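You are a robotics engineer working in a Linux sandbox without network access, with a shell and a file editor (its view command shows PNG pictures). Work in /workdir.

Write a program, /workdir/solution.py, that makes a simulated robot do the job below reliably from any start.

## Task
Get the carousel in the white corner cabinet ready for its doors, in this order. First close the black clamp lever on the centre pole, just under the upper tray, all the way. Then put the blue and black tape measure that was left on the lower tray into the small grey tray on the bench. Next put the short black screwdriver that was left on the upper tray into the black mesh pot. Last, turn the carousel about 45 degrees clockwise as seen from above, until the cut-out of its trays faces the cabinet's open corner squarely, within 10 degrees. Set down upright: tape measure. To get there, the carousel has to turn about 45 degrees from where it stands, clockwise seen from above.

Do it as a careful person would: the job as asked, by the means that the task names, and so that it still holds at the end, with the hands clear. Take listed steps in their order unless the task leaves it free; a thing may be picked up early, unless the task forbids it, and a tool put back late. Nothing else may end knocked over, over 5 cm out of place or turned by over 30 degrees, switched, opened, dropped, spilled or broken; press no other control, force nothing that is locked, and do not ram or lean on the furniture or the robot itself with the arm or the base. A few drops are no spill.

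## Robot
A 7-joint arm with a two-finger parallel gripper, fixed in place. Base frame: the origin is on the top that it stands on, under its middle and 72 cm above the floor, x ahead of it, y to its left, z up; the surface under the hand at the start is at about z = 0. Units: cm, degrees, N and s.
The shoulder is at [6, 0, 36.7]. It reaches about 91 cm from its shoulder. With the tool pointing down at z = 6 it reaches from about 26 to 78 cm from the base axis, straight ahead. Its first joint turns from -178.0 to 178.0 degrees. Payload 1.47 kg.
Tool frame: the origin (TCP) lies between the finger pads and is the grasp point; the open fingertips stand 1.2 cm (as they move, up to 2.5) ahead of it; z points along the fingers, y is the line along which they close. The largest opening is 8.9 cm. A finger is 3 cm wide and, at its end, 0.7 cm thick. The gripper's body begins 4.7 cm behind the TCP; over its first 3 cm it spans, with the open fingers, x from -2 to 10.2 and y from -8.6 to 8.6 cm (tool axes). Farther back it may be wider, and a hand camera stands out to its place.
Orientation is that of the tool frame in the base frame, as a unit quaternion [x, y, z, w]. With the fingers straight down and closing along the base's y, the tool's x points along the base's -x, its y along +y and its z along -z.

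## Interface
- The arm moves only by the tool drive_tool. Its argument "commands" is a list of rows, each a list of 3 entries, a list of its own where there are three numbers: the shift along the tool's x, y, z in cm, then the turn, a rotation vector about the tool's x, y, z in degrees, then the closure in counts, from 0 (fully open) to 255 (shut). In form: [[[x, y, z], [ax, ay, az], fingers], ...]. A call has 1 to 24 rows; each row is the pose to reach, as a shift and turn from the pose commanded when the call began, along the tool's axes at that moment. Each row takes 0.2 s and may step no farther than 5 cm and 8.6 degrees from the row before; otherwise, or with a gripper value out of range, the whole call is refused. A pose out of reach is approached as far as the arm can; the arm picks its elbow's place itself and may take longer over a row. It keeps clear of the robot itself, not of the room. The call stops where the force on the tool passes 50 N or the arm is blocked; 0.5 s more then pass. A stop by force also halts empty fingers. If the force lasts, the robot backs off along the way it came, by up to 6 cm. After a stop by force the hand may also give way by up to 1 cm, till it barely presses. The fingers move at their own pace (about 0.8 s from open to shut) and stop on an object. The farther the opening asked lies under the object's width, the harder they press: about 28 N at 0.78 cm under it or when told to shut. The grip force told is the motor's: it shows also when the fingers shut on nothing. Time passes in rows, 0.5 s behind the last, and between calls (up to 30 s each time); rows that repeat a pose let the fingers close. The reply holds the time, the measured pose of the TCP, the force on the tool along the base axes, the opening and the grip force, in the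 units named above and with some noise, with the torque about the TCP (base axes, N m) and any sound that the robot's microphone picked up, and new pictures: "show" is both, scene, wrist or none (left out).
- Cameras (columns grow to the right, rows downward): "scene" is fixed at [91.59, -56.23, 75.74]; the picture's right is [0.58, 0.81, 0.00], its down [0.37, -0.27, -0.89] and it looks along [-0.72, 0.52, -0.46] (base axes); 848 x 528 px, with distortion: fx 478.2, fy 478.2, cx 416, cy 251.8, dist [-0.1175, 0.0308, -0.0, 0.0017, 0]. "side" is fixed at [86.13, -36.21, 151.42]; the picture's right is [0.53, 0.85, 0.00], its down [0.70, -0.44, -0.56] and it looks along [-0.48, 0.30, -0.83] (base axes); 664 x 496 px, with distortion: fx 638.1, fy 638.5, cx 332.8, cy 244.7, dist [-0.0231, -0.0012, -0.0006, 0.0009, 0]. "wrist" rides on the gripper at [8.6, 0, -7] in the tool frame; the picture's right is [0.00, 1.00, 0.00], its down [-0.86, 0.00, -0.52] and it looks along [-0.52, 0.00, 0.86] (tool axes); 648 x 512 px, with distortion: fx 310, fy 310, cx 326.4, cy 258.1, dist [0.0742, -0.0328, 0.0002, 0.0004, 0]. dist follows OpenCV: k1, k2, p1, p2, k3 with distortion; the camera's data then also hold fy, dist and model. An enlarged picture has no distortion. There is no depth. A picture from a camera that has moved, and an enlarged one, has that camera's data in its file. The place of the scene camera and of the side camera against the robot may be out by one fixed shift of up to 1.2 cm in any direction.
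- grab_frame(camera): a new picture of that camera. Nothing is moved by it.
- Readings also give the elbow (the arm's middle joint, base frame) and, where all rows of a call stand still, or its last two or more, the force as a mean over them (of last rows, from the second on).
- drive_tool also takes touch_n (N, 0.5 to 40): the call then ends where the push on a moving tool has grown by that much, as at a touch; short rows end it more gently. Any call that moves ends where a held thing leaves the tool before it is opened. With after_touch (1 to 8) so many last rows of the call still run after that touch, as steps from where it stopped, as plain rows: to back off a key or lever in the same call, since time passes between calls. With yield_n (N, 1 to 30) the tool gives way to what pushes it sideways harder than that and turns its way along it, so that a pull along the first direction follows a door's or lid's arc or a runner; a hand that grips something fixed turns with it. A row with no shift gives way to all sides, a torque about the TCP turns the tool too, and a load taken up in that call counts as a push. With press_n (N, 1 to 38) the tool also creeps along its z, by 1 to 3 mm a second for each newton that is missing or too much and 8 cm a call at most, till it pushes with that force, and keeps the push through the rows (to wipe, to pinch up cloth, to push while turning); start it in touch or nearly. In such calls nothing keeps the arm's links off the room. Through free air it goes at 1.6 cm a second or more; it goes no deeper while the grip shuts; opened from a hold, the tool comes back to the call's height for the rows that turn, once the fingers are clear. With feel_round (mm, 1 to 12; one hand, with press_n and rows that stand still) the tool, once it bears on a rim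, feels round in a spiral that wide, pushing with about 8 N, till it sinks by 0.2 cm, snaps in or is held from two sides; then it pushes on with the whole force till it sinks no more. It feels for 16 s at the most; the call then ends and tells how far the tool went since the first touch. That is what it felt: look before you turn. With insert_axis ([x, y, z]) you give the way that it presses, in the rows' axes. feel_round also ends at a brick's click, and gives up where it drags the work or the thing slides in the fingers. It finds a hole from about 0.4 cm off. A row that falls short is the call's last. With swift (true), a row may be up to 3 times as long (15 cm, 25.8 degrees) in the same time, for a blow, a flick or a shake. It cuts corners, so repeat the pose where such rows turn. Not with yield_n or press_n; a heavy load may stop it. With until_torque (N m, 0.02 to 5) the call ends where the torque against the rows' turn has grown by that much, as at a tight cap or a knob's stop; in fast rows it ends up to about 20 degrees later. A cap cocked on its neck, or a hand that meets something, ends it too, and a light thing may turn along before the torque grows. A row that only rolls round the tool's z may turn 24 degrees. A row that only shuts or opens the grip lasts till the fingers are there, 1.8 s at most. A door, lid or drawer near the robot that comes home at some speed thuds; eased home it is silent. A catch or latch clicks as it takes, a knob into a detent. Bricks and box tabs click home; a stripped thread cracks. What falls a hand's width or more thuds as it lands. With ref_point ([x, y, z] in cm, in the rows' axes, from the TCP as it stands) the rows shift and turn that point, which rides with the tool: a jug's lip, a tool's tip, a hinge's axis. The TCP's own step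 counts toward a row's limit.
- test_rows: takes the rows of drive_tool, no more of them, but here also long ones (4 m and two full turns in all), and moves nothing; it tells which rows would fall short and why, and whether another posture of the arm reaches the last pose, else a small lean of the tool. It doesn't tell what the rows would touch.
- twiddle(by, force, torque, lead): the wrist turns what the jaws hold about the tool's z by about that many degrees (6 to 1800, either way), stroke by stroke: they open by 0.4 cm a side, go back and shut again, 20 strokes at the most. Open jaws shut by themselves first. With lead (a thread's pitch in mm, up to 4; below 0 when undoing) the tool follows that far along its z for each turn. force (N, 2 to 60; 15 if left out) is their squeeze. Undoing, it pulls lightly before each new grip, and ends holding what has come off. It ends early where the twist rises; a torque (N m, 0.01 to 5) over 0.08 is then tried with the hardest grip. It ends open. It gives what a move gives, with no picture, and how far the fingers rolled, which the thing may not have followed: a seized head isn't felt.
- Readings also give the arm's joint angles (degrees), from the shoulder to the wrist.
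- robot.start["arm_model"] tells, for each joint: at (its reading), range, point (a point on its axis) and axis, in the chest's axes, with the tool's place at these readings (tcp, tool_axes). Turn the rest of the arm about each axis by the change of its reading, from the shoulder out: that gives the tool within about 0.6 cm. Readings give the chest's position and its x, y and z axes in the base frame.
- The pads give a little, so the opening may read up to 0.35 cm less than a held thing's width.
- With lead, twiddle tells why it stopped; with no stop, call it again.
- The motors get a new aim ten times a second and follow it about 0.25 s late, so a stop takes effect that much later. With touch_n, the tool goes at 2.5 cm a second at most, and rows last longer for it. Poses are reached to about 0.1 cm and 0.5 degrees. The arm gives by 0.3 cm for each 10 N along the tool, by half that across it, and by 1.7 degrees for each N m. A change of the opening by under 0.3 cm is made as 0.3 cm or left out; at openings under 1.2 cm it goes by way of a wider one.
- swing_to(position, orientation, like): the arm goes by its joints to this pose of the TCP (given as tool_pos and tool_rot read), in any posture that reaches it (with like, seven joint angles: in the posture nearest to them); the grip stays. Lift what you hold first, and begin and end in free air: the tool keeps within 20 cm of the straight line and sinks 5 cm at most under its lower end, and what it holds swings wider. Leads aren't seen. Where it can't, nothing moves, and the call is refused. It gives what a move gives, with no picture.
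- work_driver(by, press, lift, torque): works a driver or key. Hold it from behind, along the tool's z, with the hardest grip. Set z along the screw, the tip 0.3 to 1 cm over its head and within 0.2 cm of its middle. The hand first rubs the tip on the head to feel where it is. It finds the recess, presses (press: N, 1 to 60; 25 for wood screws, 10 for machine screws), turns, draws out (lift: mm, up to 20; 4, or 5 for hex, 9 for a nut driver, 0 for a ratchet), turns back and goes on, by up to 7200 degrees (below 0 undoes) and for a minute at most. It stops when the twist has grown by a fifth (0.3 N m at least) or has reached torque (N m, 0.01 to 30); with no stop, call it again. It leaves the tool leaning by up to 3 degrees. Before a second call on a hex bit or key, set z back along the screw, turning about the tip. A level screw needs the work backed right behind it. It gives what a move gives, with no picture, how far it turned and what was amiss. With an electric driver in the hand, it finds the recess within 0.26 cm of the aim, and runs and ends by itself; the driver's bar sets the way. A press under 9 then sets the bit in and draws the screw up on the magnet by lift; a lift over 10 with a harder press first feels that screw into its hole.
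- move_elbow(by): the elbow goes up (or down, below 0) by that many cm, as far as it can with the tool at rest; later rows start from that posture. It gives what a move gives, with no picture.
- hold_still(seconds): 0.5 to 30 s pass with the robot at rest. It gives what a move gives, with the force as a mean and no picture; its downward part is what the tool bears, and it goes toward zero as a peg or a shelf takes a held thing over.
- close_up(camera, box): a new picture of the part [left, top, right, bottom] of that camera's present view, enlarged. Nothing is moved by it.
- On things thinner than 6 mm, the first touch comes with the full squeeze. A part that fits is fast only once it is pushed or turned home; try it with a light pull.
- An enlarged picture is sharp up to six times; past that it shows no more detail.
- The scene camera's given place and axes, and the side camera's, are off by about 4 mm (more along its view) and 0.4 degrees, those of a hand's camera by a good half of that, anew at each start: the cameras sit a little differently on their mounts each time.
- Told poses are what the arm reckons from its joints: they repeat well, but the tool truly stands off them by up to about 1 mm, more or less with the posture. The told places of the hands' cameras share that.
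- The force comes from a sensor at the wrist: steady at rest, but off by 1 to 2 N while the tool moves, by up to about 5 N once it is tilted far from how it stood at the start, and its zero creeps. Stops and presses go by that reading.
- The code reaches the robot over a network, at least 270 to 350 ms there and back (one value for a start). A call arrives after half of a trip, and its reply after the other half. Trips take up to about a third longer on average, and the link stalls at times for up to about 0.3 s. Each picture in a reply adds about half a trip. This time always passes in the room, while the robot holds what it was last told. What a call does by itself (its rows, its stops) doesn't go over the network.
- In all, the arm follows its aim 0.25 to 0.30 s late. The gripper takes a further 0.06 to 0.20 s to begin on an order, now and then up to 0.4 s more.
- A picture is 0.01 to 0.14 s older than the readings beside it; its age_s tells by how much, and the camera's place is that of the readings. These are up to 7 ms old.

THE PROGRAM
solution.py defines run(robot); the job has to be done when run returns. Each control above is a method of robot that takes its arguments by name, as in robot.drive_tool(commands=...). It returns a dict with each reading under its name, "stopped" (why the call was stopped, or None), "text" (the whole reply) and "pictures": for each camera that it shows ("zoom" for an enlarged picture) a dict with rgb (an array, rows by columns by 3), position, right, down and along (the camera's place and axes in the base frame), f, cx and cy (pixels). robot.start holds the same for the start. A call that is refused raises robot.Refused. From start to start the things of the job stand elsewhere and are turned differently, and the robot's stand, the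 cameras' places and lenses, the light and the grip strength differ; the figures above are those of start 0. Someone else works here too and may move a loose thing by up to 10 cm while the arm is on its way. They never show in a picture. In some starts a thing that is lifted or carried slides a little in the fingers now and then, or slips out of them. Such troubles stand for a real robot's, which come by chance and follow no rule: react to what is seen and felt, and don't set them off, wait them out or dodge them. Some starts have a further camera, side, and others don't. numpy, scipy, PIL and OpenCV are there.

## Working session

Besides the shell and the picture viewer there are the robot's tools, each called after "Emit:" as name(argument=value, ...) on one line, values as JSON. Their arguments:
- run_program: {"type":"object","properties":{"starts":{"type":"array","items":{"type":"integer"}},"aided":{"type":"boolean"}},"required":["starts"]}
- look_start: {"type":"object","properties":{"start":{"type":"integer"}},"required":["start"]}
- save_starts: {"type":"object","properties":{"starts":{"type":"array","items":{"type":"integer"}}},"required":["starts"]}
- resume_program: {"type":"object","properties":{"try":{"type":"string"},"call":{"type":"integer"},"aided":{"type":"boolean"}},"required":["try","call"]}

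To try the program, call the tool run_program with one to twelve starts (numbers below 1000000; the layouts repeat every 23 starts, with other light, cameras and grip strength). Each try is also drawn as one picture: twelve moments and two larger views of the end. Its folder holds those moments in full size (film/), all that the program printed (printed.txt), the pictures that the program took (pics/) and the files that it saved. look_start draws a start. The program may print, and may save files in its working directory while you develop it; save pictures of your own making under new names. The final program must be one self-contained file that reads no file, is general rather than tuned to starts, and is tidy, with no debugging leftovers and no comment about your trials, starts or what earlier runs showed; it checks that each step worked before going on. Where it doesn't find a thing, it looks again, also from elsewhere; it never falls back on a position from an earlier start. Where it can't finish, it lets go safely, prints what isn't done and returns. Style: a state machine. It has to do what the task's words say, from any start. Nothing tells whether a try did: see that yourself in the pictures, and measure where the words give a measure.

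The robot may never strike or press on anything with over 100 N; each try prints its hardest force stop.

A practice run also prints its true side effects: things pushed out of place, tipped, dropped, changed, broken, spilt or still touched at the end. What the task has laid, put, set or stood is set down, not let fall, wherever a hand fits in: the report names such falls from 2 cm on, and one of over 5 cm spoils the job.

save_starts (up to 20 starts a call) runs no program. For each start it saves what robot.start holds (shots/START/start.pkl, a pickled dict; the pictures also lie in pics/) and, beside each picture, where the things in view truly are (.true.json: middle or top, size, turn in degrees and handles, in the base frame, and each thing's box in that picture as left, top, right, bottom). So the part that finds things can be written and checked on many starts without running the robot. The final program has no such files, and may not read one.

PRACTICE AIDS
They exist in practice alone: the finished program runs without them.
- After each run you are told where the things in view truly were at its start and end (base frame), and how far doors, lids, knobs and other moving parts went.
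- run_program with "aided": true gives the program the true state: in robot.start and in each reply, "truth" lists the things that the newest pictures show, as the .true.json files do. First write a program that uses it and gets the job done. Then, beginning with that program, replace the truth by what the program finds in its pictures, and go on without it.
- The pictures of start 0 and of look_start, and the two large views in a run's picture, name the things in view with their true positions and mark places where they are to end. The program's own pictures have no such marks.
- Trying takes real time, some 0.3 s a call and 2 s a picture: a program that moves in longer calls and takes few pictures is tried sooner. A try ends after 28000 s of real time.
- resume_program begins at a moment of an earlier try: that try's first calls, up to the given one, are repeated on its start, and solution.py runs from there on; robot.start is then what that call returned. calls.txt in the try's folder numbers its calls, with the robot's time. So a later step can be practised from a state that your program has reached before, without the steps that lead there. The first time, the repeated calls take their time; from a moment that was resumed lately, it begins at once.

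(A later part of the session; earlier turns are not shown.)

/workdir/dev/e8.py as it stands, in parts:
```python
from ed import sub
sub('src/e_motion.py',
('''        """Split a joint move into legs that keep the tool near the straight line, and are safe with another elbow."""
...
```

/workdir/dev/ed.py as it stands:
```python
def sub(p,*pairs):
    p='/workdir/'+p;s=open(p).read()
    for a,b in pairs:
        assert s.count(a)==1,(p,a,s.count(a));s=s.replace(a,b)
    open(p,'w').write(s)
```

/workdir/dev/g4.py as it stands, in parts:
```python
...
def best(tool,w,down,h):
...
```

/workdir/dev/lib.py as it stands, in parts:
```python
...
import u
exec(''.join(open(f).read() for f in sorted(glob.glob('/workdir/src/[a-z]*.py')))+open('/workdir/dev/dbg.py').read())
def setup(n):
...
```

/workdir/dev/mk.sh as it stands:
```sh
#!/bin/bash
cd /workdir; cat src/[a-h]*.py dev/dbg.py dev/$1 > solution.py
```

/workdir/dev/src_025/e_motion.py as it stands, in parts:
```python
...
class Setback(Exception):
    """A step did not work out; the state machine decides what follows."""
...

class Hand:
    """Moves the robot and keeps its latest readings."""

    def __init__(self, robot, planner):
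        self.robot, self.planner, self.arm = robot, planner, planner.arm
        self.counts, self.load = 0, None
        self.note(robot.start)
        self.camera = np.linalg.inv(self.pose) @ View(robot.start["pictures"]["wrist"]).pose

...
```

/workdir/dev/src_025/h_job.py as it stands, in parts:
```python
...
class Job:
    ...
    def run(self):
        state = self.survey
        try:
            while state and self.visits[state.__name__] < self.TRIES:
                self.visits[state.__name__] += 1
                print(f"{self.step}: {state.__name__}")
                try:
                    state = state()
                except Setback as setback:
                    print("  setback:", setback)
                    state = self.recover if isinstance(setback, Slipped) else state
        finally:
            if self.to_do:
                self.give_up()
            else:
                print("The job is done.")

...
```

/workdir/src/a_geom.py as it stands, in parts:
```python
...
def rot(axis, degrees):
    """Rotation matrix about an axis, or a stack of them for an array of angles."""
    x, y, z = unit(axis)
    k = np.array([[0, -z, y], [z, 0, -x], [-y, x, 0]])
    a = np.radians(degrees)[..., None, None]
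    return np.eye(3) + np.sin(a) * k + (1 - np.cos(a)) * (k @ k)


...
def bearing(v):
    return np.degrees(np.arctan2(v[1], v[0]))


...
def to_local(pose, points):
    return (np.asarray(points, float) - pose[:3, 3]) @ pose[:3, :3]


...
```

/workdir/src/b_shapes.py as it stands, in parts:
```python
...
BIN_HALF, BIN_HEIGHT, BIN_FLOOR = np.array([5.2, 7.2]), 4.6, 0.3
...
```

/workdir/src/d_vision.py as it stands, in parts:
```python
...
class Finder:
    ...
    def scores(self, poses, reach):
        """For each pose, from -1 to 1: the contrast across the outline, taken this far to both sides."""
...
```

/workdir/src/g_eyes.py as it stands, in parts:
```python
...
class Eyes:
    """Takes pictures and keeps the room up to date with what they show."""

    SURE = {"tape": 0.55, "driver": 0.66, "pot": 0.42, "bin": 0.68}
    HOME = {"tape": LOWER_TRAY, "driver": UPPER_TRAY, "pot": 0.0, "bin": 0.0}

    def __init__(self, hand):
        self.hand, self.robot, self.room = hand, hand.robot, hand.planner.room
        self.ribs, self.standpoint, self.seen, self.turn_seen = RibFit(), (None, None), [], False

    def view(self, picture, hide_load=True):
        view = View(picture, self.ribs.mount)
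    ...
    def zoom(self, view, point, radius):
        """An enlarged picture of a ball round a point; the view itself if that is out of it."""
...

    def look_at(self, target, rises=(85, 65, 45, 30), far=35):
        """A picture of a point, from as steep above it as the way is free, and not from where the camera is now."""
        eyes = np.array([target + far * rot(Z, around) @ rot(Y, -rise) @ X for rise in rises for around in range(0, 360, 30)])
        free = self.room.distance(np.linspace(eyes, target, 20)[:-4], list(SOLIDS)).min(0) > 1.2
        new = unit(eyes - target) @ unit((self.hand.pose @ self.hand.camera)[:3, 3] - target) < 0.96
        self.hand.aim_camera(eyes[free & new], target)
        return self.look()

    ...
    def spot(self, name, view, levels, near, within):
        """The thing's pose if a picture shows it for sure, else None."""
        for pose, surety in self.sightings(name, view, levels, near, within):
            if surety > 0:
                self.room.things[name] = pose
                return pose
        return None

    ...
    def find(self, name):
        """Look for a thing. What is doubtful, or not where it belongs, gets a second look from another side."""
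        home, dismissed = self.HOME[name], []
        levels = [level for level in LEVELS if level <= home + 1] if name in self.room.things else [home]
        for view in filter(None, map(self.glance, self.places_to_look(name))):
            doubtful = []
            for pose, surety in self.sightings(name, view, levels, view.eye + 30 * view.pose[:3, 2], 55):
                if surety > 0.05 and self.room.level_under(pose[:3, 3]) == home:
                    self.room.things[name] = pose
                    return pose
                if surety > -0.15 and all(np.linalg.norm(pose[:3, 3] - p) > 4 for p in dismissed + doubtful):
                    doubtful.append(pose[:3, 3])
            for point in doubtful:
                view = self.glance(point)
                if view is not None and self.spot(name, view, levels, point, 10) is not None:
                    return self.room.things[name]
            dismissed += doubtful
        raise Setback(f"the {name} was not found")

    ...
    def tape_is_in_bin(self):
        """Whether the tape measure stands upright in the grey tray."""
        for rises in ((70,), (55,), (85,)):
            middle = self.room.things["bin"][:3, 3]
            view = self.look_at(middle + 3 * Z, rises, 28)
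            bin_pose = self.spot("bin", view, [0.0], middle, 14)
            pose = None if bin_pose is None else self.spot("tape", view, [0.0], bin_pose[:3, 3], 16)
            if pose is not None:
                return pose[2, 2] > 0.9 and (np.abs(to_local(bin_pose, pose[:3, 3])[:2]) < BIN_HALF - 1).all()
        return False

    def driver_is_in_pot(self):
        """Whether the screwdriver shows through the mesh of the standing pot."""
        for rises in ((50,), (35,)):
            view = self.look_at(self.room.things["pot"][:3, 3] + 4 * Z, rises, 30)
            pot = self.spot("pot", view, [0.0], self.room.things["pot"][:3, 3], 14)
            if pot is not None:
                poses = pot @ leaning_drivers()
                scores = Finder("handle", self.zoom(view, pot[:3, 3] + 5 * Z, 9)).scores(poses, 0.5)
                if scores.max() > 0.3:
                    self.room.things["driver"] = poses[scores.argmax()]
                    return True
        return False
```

View /workdir/m.png

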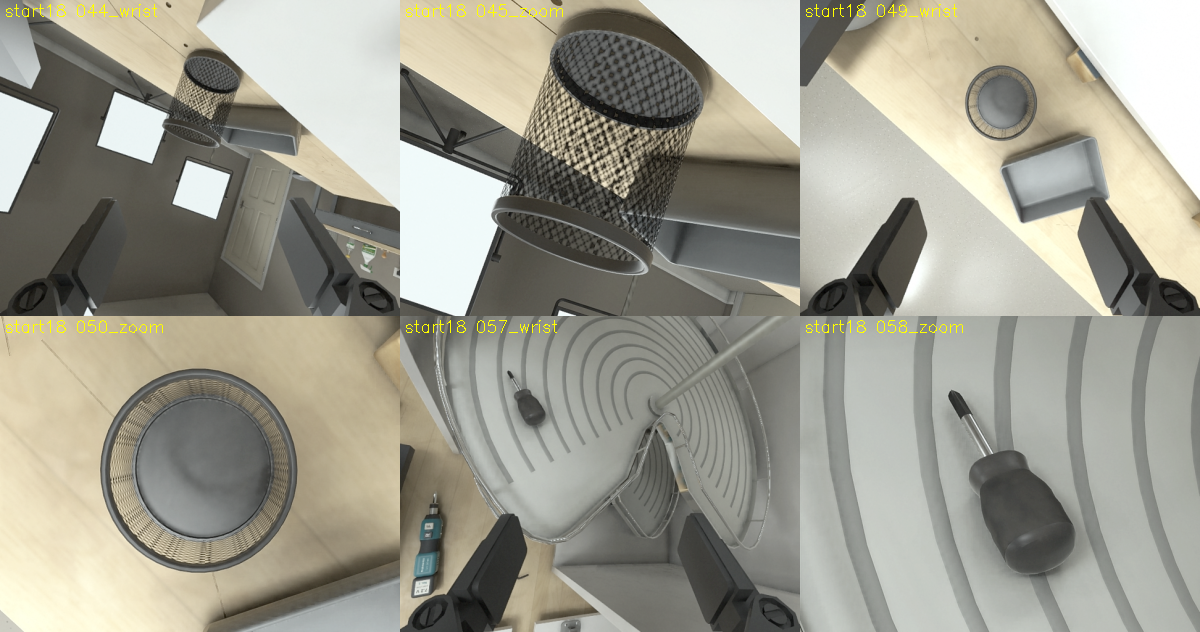

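```bash
cd /workdir && cp -r src dev/src_026 && cd dev && cat > /tmp/e.py <<'EOF'
import sys;sys.path.insert(0,'/workdir/dev')
from ed import sub
sub('src/g_eyes.py',
('SURE = {"tape": 0.55,','SURE = {"tape": 0.52,'),
('''    def look_at(self, target, rises=(85, 65, 45, 30), far=35):
        """A picture of a point, from as steep above it as the way is free, and not from where the camera is now."""
        eyes = np.array([target + far * rot(Z, around) @ rot(Y, -rise) @ X for rise in rises for around in range(0, 360, 30)])
''','''    def look_at(self, target, rises=(85, 65, 45, 30), sides=range(0, 360, 30), far=35):
        """A picture of a point, from the first rise at which the way is free, and not from where the camera is now."""
        eyes = np.array([target + far * rot(Z, side) @ rot(Y, -rise) @ X for rise in rises for side in sides])
'''),
('''        """Whether the tape measure stands upright in the grey tray."""
        for rises in ((70,), (55,), (85,)):
            middle = self.room.things["bin"][:3, 3]
            view = self.look_at(middle + 3 * Z, rises, 28)
            bin_pose = self.spot("bin", view, [0.0], middle, 14)
            pose = None if bin_pose is None else self.spot("tape", view, [0.0], bin_pose[:3, 3], 16)
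            if pose is not None:
                return pose[2, 2] > 0.9 and (np.abs(to_local(bin_pose, pose[:3, 3])[:2]) < BIN_HALF - 1).all()
        return False
''','''        """Whether the tape measure stands upright in the grey tray. Its flat sides tell that best."""
        for rises in ((62, 72), (52, 62, 72)):
            middle, flat_side = self.room.things["bin"][:3, 3], bearing(self.room.things["tape"][:3, 1])
            view = self.look_at(middle + 3 * Z, rises, flat_side + np.array([0, 180, 35, 215, -35, 145]), 28)
            bin_pose = self.spot("bin", view, [0.0], middle, 14)
            pose = None if bin_pose is None else self.spot("tape", view, [0.0], bin_pose[:3, 3], 16)
            if pose is not None and pose[2, 2] > 0.9 and (np.abs(to_local(bin_pose, pose[:3, 3])[:2]) < BIN_HALF - 1).all():
                return True
        return False
'''),
('''        """Whether the screwdriver shows through the mesh of the standing pot."""
        for rises in ((50,), (35,)):
            view = self.look_at(self.room.things["pot"][:3, 3] + 4 * Z, rises, 30)
''','''        """Whether the screwdriver's handle shows, from above, inside the standing pot."""
        for rises in ((86, 76), (70,)):
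            view = self.look_at(self.room.things["pot"][:3, 3] + 5 * Z, rises, far=28)
'''),
('''self.zoom(view, pot[:3, 3] + 5 * Z, 9)).scores(poses, 0.5)
                if scores.max() > 0.3:''','''self.zoom(view, pot[:3, 3] + 5 * Z, 8)).scores(poses, 0.3)
                if scores.max() > 0.34:'''),
('''        raise Setback(f"the {name} was not found")''','''        raise Lost(f"the {name} was not found")'''))
sub('src/e_motion.py',('''class Hand:''','''class Lost(Setback):
    """A thing was not found anywhere."""


class Hand:'''))
sub('src/h_job.py',('''                    state = self.recover if isinstance(setback, Slipped) else state
''','''                    if isinstance(setback, Slipped):
                        state = self.recover
                    elif isinstance(setback, Lost) and state == self.pick:
                        state = self.check_placed
'''))
EOF
cd /workdir && python /tmp/e.py && cat src/c_plan.py
```

```text
# ---------------------------------------------------------------- planning

class Room:
    """What the arm has to keep clear of. Things are named so that a step can leave some out."""

    def __init__(self):
        self.cabinet = None
        self.turn = 0.0
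        self.lever_opening = LEVER_TRAVEL
        self.things = {}

    @property
    def carousel(self):
        return self.cabinet @ flat_frame(0, 0, self.turn)

    def over_bench(self, points):
        """How far points lie inside the bench's front edge."""
        return BENCH_EDGE - to_local(self.cabinet, points) @ heading(-45)

    def has_surface(self, level, points):
        """Whether there is something to rest on at this level, above or below the points."""
        if level in (LOWER_TRAY, UPPER_TRAY):
            return outside_rail(to_local(self.carousel, points)) < 0
        if level == STAND_TOP:
            return box_distance(points * [1, 1, 0], STAND_LOW, STAND_HIGH) <= 0
        along = to_local(self.cabinet, points * [1, 1, 0]) @ rot(Z, -45)
        if level == DOOR_TOP:
            return box_distance(along, *BENCH_CLUTTER[0]) <= 0
        return box_distance(along, *BENCH) <= 0

    def level_under(self, point):
        """Height of the surface at or under a point; that of the bench where there is none."""
        return next((level for level in LEVELS if level < point[2] + 0.5 and self.has_surface(level, point)), 0.0)

    def distance(self, points, without=()):
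        c = to_local(self.cabinet, points)
        mirrored = np.stack([c[..., 0], np.abs(c[..., 1]), c[..., 2]], -1) @ rot(Z, -45)
        bench = c @ rot(Z, -45)
        parts = [
            c[..., 2],
            box_distance(points, STAND_LOW, STAND_HIGH),
            post_distance(points, *MAST, 3.0, 0, 92),
            post_distance(points, MAST[0] + 4, MAST[1] - 1, 8.0, 76, 92),
            box_distance(mirrored, (PANEL_BACK, PANEL_INNER, 0), (PANEL_FRONT, PANEL_OUTER, PANEL_TOP)),
            box_distance(mirrored, (PANEL_BACK, -3, 82), (PANEL_FRONT, PANEL_OUTER, PANEL_TOP)),
            box_distance(mirrored, (PANEL_BACK, -3, 0), (PANEL_FRONT, PANEL_OUTER, 2.5)),
            post_distance(c, 0, 0, 27, 77.5, PANEL_TOP),
            post_distance(c, 0, 0, 3.2, 70, PANEL_TOP)]
        parts += [box_distance(bench, low, high) for low, high in BENCH_CLUTTER]
        if "hub" not in without:
            parts += [post_distance(c, 0, 0, POLE_RADIUS + 0.1, 0, PANEL_TOP),
                      post_distance(c, 0, 0, 3.6, 29, 39), post_distance(c, 0, 0, 6.0, 32, 39),
                      post_distance(c, 0, 0, 8.6, 34, 39)]
        t = to_local(self.carousel, points)
        out, z = outside_rail(t), t[..., 2]
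        for level in (LOWER_TRAY, UPPER_TRAY):
            parts += [beyond(out - TRAY_LIP, np.maximum(level - TRAY_DEPTH - z, z - level)),
                      beyond(np.abs(out), np.maximum(level - z, z - level - RAIL_HEIGHT)) - 0.35]
        if "lever" not in without:
            spine = lever_points(LEVER_SPINE, self.lever_opening)
            parts += [rod_distance(t, a, b, 1.0) for a, b in zip(spine, spine[1:])]
        parts += [SOLIDS[name](to_local(pose, points)) for name, pose in self.things.items() if name not in without]
        return np.minimum.reduce(parts)


class Arm:
    """Kinematics, from the robot's own arm model. All methods take stacks of postures."""

    def __init__(self, start):
        model = start["arm_model"]
        points, axes = np.array(model["point"], float), unit(model["axis"])
        tcp, tool = np.array(model["tcp"], float), np.array(model["tool_axes"], float).T
        for i in range(7):
            back = rot(axes[i], -model["at"][i])
            points[i + 1:] = (points[i + 1:] - points[i]) @ back.T + points[i]
            axes[i + 1:] = axes[i + 1:] @ back.T
            tcp, tool = back @ (tcp - points[i]) + points[i], back @ tool
        chest = np.array(start["chest position"], float)
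        self.points, self.axes = points + chest, axes
        self.tool = frame(tcp + chest, Rotation.from_matrix(tool).as_matrix())
        self.low, self.high = np.array(model["range"], float).T + [[4], [-4]]

    def links(self, q):
        q = np.atleast_2d(q)
        joints = np.tile(np.eye(4), (7, len(q), 1, 1))
        for i in range(7):
            turn = rot(self.axes[i], q[:, i])
            joints[i, :, :3, :3], joints[i, :, :3, 3] = turn, self.points[i] - turn @ self.points[i]
            if i:
                joints[i] = joints[i - 1] @ joints[i]
        return joints

    def pose(self, q):
        return self.links(q)[6] @ self.tool

    def elbow_rise(self, links):
        """How far the elbow stands above the mean height of shoulder and wrist."""
        shoulder, elbow, wrist = (links[i, :, 2, :3] @ self.points[i] + links[i, :, 2, 3] for i in (0, 3, 6))
        return elbow - (shoulder + wrist) / 2

    def jacobian(self, links):
        """For each joint, the tool's shift and (weighted) turn per radian."""
        tcp = (links[6] @ self.tool)[:, None, :3, 3]
        axes = np.einsum("knij,kj->nki", links[..., :3, :3], self.axes)
        at = np.einsum("knij,kj->nki", links[..., :3, :3], self.points) + links[..., :3, 3].transpose(1, 0, 2)
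        return np.concatenate([np.cross(axes, tcp - at), 25 * axes], 2)

    def self_motion(self, q):
        """The way in which the joints can move while the tool stands still."""
        return np.linalg.svd(self.jacobian(self.links(q)))[0][:, :, 6]

    def reach(self, poses, seeds, rounds=40):
        """Postures near the seeds that reach the poses, and which of them do."""
        q = np.array(np.atleast_2d(seeds), float)
        poses = np.broadcast_to(poses, (len(q), 4, 4))
        left = np.arange(len(q))
        for _ in range(rounds):
            links = self.links(q[left])
            tool, goal, jacobian = links[6] @ self.tool, poses[left], self.jacobian(links)
            spin = Rotation.from_matrix(goal[:, :3, :3] @ tool[:, :3, :3].transpose(0, 2, 1)).as_rotvec()
            error = np.hstack([goal[:, :3, 3] - tool[:, :3, 3], 25 * spin])
            size = np.linalg.norm(error, axis=1)
            normal = jacobian.transpose(0, 2, 1) @ jacobian + (0.5 + size)[:, None, None] * np.eye(6)
            step = np.degrees(jacobian @ np.linalg.solve(normal, error[..., None]))[..., 0]
            step *= np.minimum(1, 30 / (np.abs(step).max(1, keepdims=True) + 1e-9))
            q[left] = np.clip(q[left] + step, self.low, self.high)
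            left = left[size > 0.03]
            if not len(left):
                break
        reached = np.ones(len(q), bool)
        reached[left] = False
        return q, reached


class Planner:
    """Finds postures and joint paths that keep the arm, the hand and its load in free air."""

    ARM_MARGIN, BODY_MARGIN, ELBOW_RISE, SAG = 1.5, 0.5, 3.5, 2.2
    JOINT_WEIGHT = np.array([1.2, 1.2, 1.0, 1.0, 0.6, 0.6, 0.3])

    def __init__(self, arm, room):
        self.arm, self.room = arm, room
        self.random = np.random.default_rng(0)
        self.link = LINK_BALLS[:, 0].astype(int)
        z = LINK_BALLS[:, 3]
        self.folding = np.nonzero((self.link[:, None] <= 1) & (z[None] > 78) & (z[None] - z[:, None] > 33))

    def hand_balls(self, opening, load):
        body = BODY_BALLS + [0, 0, 0, self.BODY_MARGIN]
        return np.vstack([body, finger_balls(opening)] + ([] if load is None else [load]))

    def hand_gaps(self, poses, opening, load=None, without=()):
        balls, poses = self.hand_balls(opening, load), np.asarray(poses)
        points = balls[:, :3] @ poses[..., :3, :3].swapaxes(-1, -2) + poses[..., None, :3, 3]
        return self.room.distance(points, without) - balls[:, 3]

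    def link_points(self, links):
        own = links[self.link]
        return (np.einsum("knij,kj->kni", own[..., :3, :3], LINK_BALLS[:, 1:4]) + own[..., :3, 3]).swapaxes(0, 1)

    def apart(self, a, b):
        """How far the arm's links lie from each other in two postures."""
        return np.linalg.norm(np.subtract(*self.link_points(self.arm.links([a, b]))), axis=1).max()

    def arm_gaps(self, links, opening, load=None):
        """Room left round the links, and between the robot's own parts."""
        points = self.link_points(links)
        radius, moving, inner = LINK_BALLS[:, 4], self.link > 0, self.link <= 3
        gaps = [self.room.distance(points[:, moving]) - radius[moving] - self.ARM_MARGIN]
        i, j = self.folding
        gaps.append(np.linalg.norm(points[:, i] - points[:, j], axis=-1) - radius[i] - radius[j] - 1.0)
        tool = links[6] @ self.arm.tool
        balls = self.hand_balls(opening, load)
        balls = balls[(balls[:, 3] > 0.7) & (balls[:, 2] > -12)]
        local = (points[:, inner] - tool[:, None, :3, 3]) @ tool[:, :3, :3]
        square = (local ** 2).sum(-1)[..., None] + (balls[:, :3] ** 2).sum(-1) - 2 * local @ balls[:, :3].T
        gaps.append((np.sqrt(np.maximum(square, 0)) - balls[:, 3]).min(-1) - radius[inner] - 1.5)
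        return np.hstack(gaps)

    def elbow_gap(self, links):
        """A swing only ends with the elbow up."""
        return 2 * (self.arm.elbow_rise(links) - self.ELBOW_RISE)

    def gaps(self, q, opening, load=None):
        """The gaps of postures on the move, by kind. A load stays over the bench and has room to slide down."""
        links = self.arm.links(q)
        tool, balls = links[6] @ self.arm.tool, self.hand_balls(opening, load)
        lowest = (tool[:, 2, :3] @ balls[:, :3].T + tool[:, 2, 3:] - balls[:, 3]).min(1, keepdims=True)
        gaps = [self.arm_gaps(links, opening, load), self.hand_gaps(tool, opening, load), lowest - CLUTTER_TOP,
                self.elbow_gap(links)[:, None]]
        if load is not None:
            sagged = load[:, :3] @ tool[:, :3, :3].swapaxes(1, 2) + tool[:, None, :3, 3] - self.SAG * Z
            gaps += [self.room.distance(sagged) - load[:, 3], self.room.over_bench(tool[:, None, :3, 3]) - 2]
        return gaps

    def hand_clearance(self, poses, opening, load=None, without=()):
        return self.hand_gaps(poses, opening, load, without).min(-1)

    def arm_clearance(self, q, opening, load=None):
        return self.arm_gaps(self.arm.links(q), opening, load).min(1)

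    def effort(self, a, b):
        return np.linalg.norm((a - b) * self.JOINT_WEIGHT, axis=-1)

    def follow(self, q, courses, opening, load=None):
        """Drive postures along their courses as the arm would: first and last postures, and the least clearance."""
        passed, least = [], np.full(len(q), np.inf)
        for poses in np.swapaxes(courses, 0, 1):
            after, reached = self.arm.reach(poses, q, 10)
            limits = np.minimum(after - self.arm.low, self.arm.high - after).min(1) / 2 - 0.5
            least = np.minimum.reduce([least, self.arm_clearance(after, opening, load), limits])
            least[~reached | (np.abs(after - q).max(1) > 30)] = -99
            passed.append(q := after)
        return passed[0], passed[-1], np.minimum(least, self.elbow_gap(self.arm.links(passed[0])))

    def ease(self, q, courses, opening, load):
        """Like follow, but where room is short the elbow is first moved to a better place."""
        first, last, room = self.follow(q, courses, opening, load)
        for step in (24, 24, 12, 6, 3):
            tight = np.nonzero((room < 2) & (room > -step / 2))[0]
            tight = tight[np.argsort(-room[tight])[:100]]
            if len(tight):
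                move = step * self.arm.self_motion(first[tight])
                for seeds in (first[tight] + move, first[tight] - move):
                    tried = self.follow(seeds, courses[tight], opening, load)
                    better = tried[2] > room[tight]
                    for best, new in zip((first, last, room), tried):
                        best[tight[better]] = new[better]
        return first, last, room

    def ranked(self, courses, merits, near, opening, load=None, least=0.0):
        """Ways to drive the courses (rows of tool poses), best first: course index, first and last posture."""
        courses, merits, ways = np.asarray(courses), np.asarray(merits), []
        order = np.argsort(-merits)
        for batch in np.split(order, range(32, len(order), 32))[:12] if len(order) else []:
            index = np.repeat(batch, max(24, 500 // len(batch)))
            q, good = self.postures(courses[index, 0], near)
            if good.any():
                first, last, room = self.ease(q[good], courses[index[good]], opening, load)
                worth = merits[index[good]] + 1.5 * np.minimum(room, 2) - self.effort(first, near) / 50
                ways += [way[1:] for way in zip(room, worth, index[good], first, last) if way[0] > least]
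            if len({way[1] for way in ways}) >= 8:
                break
        distinct = []
        for _, i, first, last in sorted(ways, key=lambda way: -way[0]):
            if len(distinct) < 12 and all(i != j or self.effort(first, q) > 40 for j, q, _ in distinct):
                distinct.append((i, first, last))
        return distinct

    def within_reach(self, poses, near, opening):
        """For each pose, whether the arm can stand there in free air."""
        q, good = self.postures(np.repeat(poses, 6, axis=0), near)
        good[good] = (self.arm_clearance(q[good], opening) > 0.5) & (self.elbow_gap(self.arm.links(q[good])) > 0)
        return good.reshape(-1, 6).any(1)

    def postures(self, poses, near):
        """A posture for each pose, from a random start or from one near a given posture, and which of them are sound."""
        wrist = poses[:, :3, 3] - 24 * poses[:, :3, 2] - self.arm.points[0]
        seeds = self.random.uniform([-80, -30, -110, 30, -170, -80, -170], [70, 100, 120, 160, 170, 150, 170],
                                    (len(poses), 7))
        seeds[:, 0] += bearing(wrist.T)
        seeds[::6] = near + self.random.normal(0, 1, seeds[::6].shape) * self.random.uniform(0, 25, (len(seeds[::6]), 1))
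        q, good = self.arm.reach(poses, np.clip(seeds, self.arm.low, self.arm.high))
        return q, good & (np.abs(q[:, 0]) < 150) & (np.abs(q[:, 2]) < 150) & (q[:, 1] > -60) & (q[:, 3] > 22)


class PathSearch:
    """Looks for joint waypoints from a posture to any of some goals: first a free way, then a roomy one."""

    LEAST, COMFORT, SPACING = 0.5, 3.0, 3.5

    def __init__(self, planner, start, goals, opening, load):
        self.effort, self.random, self.arm = planner.effort, planner.random, planner.arm
        self.weight = planner.JOINT_WEIGHT
        self.gaps = lambda q: np.hstack(planner.gaps(q, opening, load))
        self.least_gaps = lambda q: np.array([kind.min(1) for kind in planner.gaps(q, opening, load)])
        self.ends = np.array([start, *goals], float)
        self.spare = self.least_gaps(self.ends)[:, None] - 0.1

    def slack(self, q, margin):
        """Clearance beyond a margin. For each kind of gap, the margin tapers towards an end where that gap is tight."""
        needed = np.minimum(margin, (self.spare + 0.04 * self.effort(q[:, None], self.ends)).min(2))
        return (self.least_gaps(q) - needed).min(0)

    def line(self, a, b):
        return np.linspace(a, b, int(self.effort(a, b) / 1.2) + 3)[1:]

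    def is_free(self, a, b, margin):
        line = self.line(a, b)
        return self.slack(line[::4], margin).min() >= 0 and self.slack(line, margin).min() >= 0

    def find(self, rounds):
        for goal in self.ends[1:5]:
            if self.is_free(self.ends[0], goal, self.COMFORT - 0.5):
                return [self.ends[0], goal]
        way = self.connect(rounds)
        if way is None:
            return None
        way = self.straighten(way, np.full(len(way), self.LEAST))
        band = self.relax(way)
        if band is None:
            return way
        return self.straighten(band, np.minimum(0.8 * self.gaps(band).min(1), self.COMFORT - 0.6))

    def crawl(self, q, target, steps):
        """Go towards a target, sliding along what is in the way. Returns the postures passed."""
        passed = []
        for _ in range(steps):
            line = self.line(q, target)[:40]
            free = np.append(self.slack(line, self.LEAST) >= 0, False).argmin()
            if free > 2 or free == len(line):
                q = line[free - 1]
            else:
                towards = unit((target - q) * self.weight)
                moves = 3.0 * unit(towards + self.random.normal(0, 0.8, (30, 7))) / self.weight
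                tries = np.clip(q + moves, self.arm.low, self.arm.high)
                slack = self.slack(np.vstack([tries, (q + tries) / 2]), self.LEAST).reshape(2, -1).min(0)
                gain = self.effort(q, target) - self.effort(tries, target)
                gain = np.where(slack >= 0, gain + 2 * np.minimum(slack, 0.8), -9)
                if gain.max() < 0.8:
                    break
                q = tries[gain.argmax()]
            passed.append(q)
            if self.effort(q, target) < 1e-6:
                break
        return passed

    def connect(self, rounds):
        """Grow random trees from the start and from the goals until they meet."""
        nodes = [[self.ends[0]], list(self.ends[1:])]
        parents = [[None] * len(roots) for roots in nodes]

        def grow(side, target, steps):
            i = int(np.argmin(self.effort(np.array(nodes[side]), target)))
            for q in self.crawl(nodes[side][i], target, steps):
                nodes[side].append(q)
                parents[side].append(i)
                i = len(nodes[side]) - 1
            return i

        def branch(side, i):
            while i is not None:
                yield nodes[side][i]
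                i = parents[side][i]

        for k in range(rounds):
            side, tips = k % 2, [0, 0]
            middle = self.ends[0] + self.random.uniform() * (self.random.choice(self.ends[1:]) - self.ends[0])
            target = middle + self.random.normal(0, self.random.uniform(0, 20 + k), 7)
            tips[side] = grow(side, np.clip(target, self.arm.low, self.arm.high), 10)
            tips[1 - side] = grow(1 - side, nodes[side][tips[side]], 25)
            if self.effort(nodes[0][tips[0]], nodes[1][tips[1]]) < 1e-6:
                return list(branch(0, tips[0]))[::-1] + list(branch(1, tips[1]))[1:]
        return None

    def straighten(self, way, margins):
        """Leave out the waypoints that are not needed to keep the margins."""
        short, i = [way[0]], 0
        while i < len(way) - 1:
            for j in range(len(way) - 1, i, -1):
                line = self.line(way[i], way[j])
                needed = np.interp(np.linspace(i, j, len(line) + 1)[1:], np.arange(len(way)), margins)
                if j == i + 1 or all(self.slack(line[::n], needed[::n]).min() >= 0 for n in (6, 1)):
                    break
            short.append(way[j])
            i = j
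        return short

    def relax(self, way):
        """Treat the way as an elastic band that obstacles push away; returns its roomiest free state."""
        probes = np.vstack([np.zeros(7), 0.3 * np.diag(1 / self.weight)])
        band, best, least_cost = np.array(way), None, np.inf
        for _ in range(45):
            along = np.append(0, np.cumsum(self.effort(band[1:], band[:-1])))
            even = np.linspace(0, along[-1], int(along[-1] / self.SPACING) + 3)
            band = np.column_stack([np.interp(even, along, joint) for joint in band.T])
            room = self.gaps(band).min(1)
            cost = len(band) + (np.maximum(self.COMFORT - room, 0) ** 2).sum()
            if cost < least_cost and self.slack((band[1:] + band[:-1]) / 2, self.LEAST - 0.2).min() >= 0:
                best, least_cost = band.copy(), cost
            tension = np.clip(0.2 * room[1:-1, None] - 0.1, 0.02, 0.5)
            band[1:-1] += tension * (band[2:] + band[:-2] - 2 * band[1:-1])
            tight = 1 + np.nonzero(room[1:-1] < self.COMFORT)[0]
            if len(tight):
                gaps = self.gaps((band[tight, None] + probes).reshape(-1, 7)).reshape(len(tight), 8, -1)
                soft = -0.3 * np.log(np.exp(-gaps / 0.3).sum(-1))
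                slope = (soft[:, 1:] - soft[:, :1]) / 0.3
                tangent = unit((band[tight + 1] - band[tight - 1]) * self.weight)
                slope -= tangent * (slope * tangent).sum(1, keepdims=True)
                push = np.clip(0.15 * (self.COMFORT - room[tight, None]), 0, 0.3)
                step = slope * push / ((slope ** 2).sum(1, keepdims=True) + 0.05) / self.weight
                band[tight] = np.clip(band[tight] + step, self.arm.low, self.arm.high)
        return best
```

```bash
cd /workdir && cat dev/run.py && bash dev/mk.sh run.py && python -c "import ast;ast.parse(open('solution.py').read())"
```

```text
def _report(eyes,name,pose):
    T={t['name']:t for t in eyes.robot.log[-1]['truth'] or []}
    if pose is None: print('    spot',name,None);return
    o=''
    if NAMES[name] in T:
        t=T[NAMES[name]];TP=truth_pose(t,name);o='err %s yaw %.1f tilt %s'%(np.round((pose[:3,3]-TP[:3,3]),2),wrap(bearing(pose[:3,0])-bearing(TP[:3,0]),180 if name=='bin' else 360),t.get('tilt'))
    print('    spot',name,np.round(pose[:3,3],1),'%.0f'%bearing(pose[:3,0]),'score %.2f'%Finder(name,eyes.view(eyes.robot.log[-1]['pic'])).score(pose),o)
def _wrap(cls,n,after):
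    f=getattr(cls,n)
    def g(s,*a,**k):
        if hasattr(s,'robot') and n not in('study_tray','square_up','spot'): s.robot.tag=n+' '+' '.join(x for x in a if isinstance(x,str))
        t=time.process_time();r=f(s,*a,**k);after(s,r,time.process_time()-t,*a);return r
    setattr(cls,n,g)
def _cab(s):
    room=s.room;o='    cab %s yaw %.2f turn %.2f mount %s'%(np.round(room.cabinet[:2,3],2),bearing(room.cabinet[:3,0]),room.turn,np.round(s.ribs.error,2))
    T={t['name']:t for t in s.robot.log[-1]['truth'] or []}
    if 'carousel' in T: o+=' true %s %.1f'%(T['carousel']['pivot'][:2],T['carousel']['now'])
    print(o)
_wrap(Eyes,'find',lambda s,r,t,n:_report(s,n,r))
_wrap(Eyes,'confirm',lambda s,r,t,n:_report(s,n,r))
_wrap(Eyes,'study_tray',lambda s,r,t,*a:(print('    study',r),_cab(s)))
_wrap(Eyes,'square_up',lambda s,r,t:_cab(s))
_wrap(Eyes,'measure_lever',lambda s,r,t:print('    lever',r))
_wrap(Eyes,'tape_is_in_bin',lambda s,r,t:(print('    in bin',r),_report(s,'tape',s.room.things['tape'])))
_wrap(Eyes,'driver_is_in_pot',lambda s,r,t:print('    in pot',r))
_wrap(Strategist,'transfer',lambda s,r,t,n,q,f:print('    grasp w',r[0].width,'twist',r[0].twist,'flat',r[0].flat,'lean %.0f'%np.degrees(np.arccos(-(s.room.things[n]@r[0].tool)[2,2])),'cam',np.sign((s.room.things[n]@r[0].tool)[2,0]),'staged',bool(r[2]),'%.1fs'%t))
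def _inhand(job,r,t,*a):
    T={t['name']:t for t in job.hand.robot.log[-1]['truth'] or []}
def _peek(s,r,t,n):
    T={t['name']:t for t in s.robot.log[-1]['truth'] or []};k=NAMES['tape' if n=='bin' else 'driver']
    if k in T and JOB: 
        d=to_local(s.hand.pose,T[k]['centre'])-np.linalg.inv(JOB[0].grasp.tool)[:3,3]
        print('    inhand',np.round(d,2),'!!! slid' if np.linalg.norm(d)>0.6 else '')
_wrap(Eyes,'peek',_peek)
_wrap(Eyes,'changed_grasp',lambda s,r,t,n,g:print('    changed',None if r is None else np.round(np.hstack(offset(g,r)),1)))
JOB=[]
def run(robot):
    robot=Tap(robot)
    import io,sys,contextlib,traceback
    buf=io.StringIO()
    try:
        with contextlib.redirect_stdout(buf):
            try: JOB[:]=[Job(robot)];JOB[0].run()
            except Exception: print('CRASH',traceback.format_exc())
    finally:
        robot.save();open('full.txt','w').write(buf.getvalue())
        for l in buf.getvalue().split('\n'):
            if any(k in l for k in ('setback','!!!','Not done','job is done','REFUSED','Error','CRASH')): print(l[:150])
```

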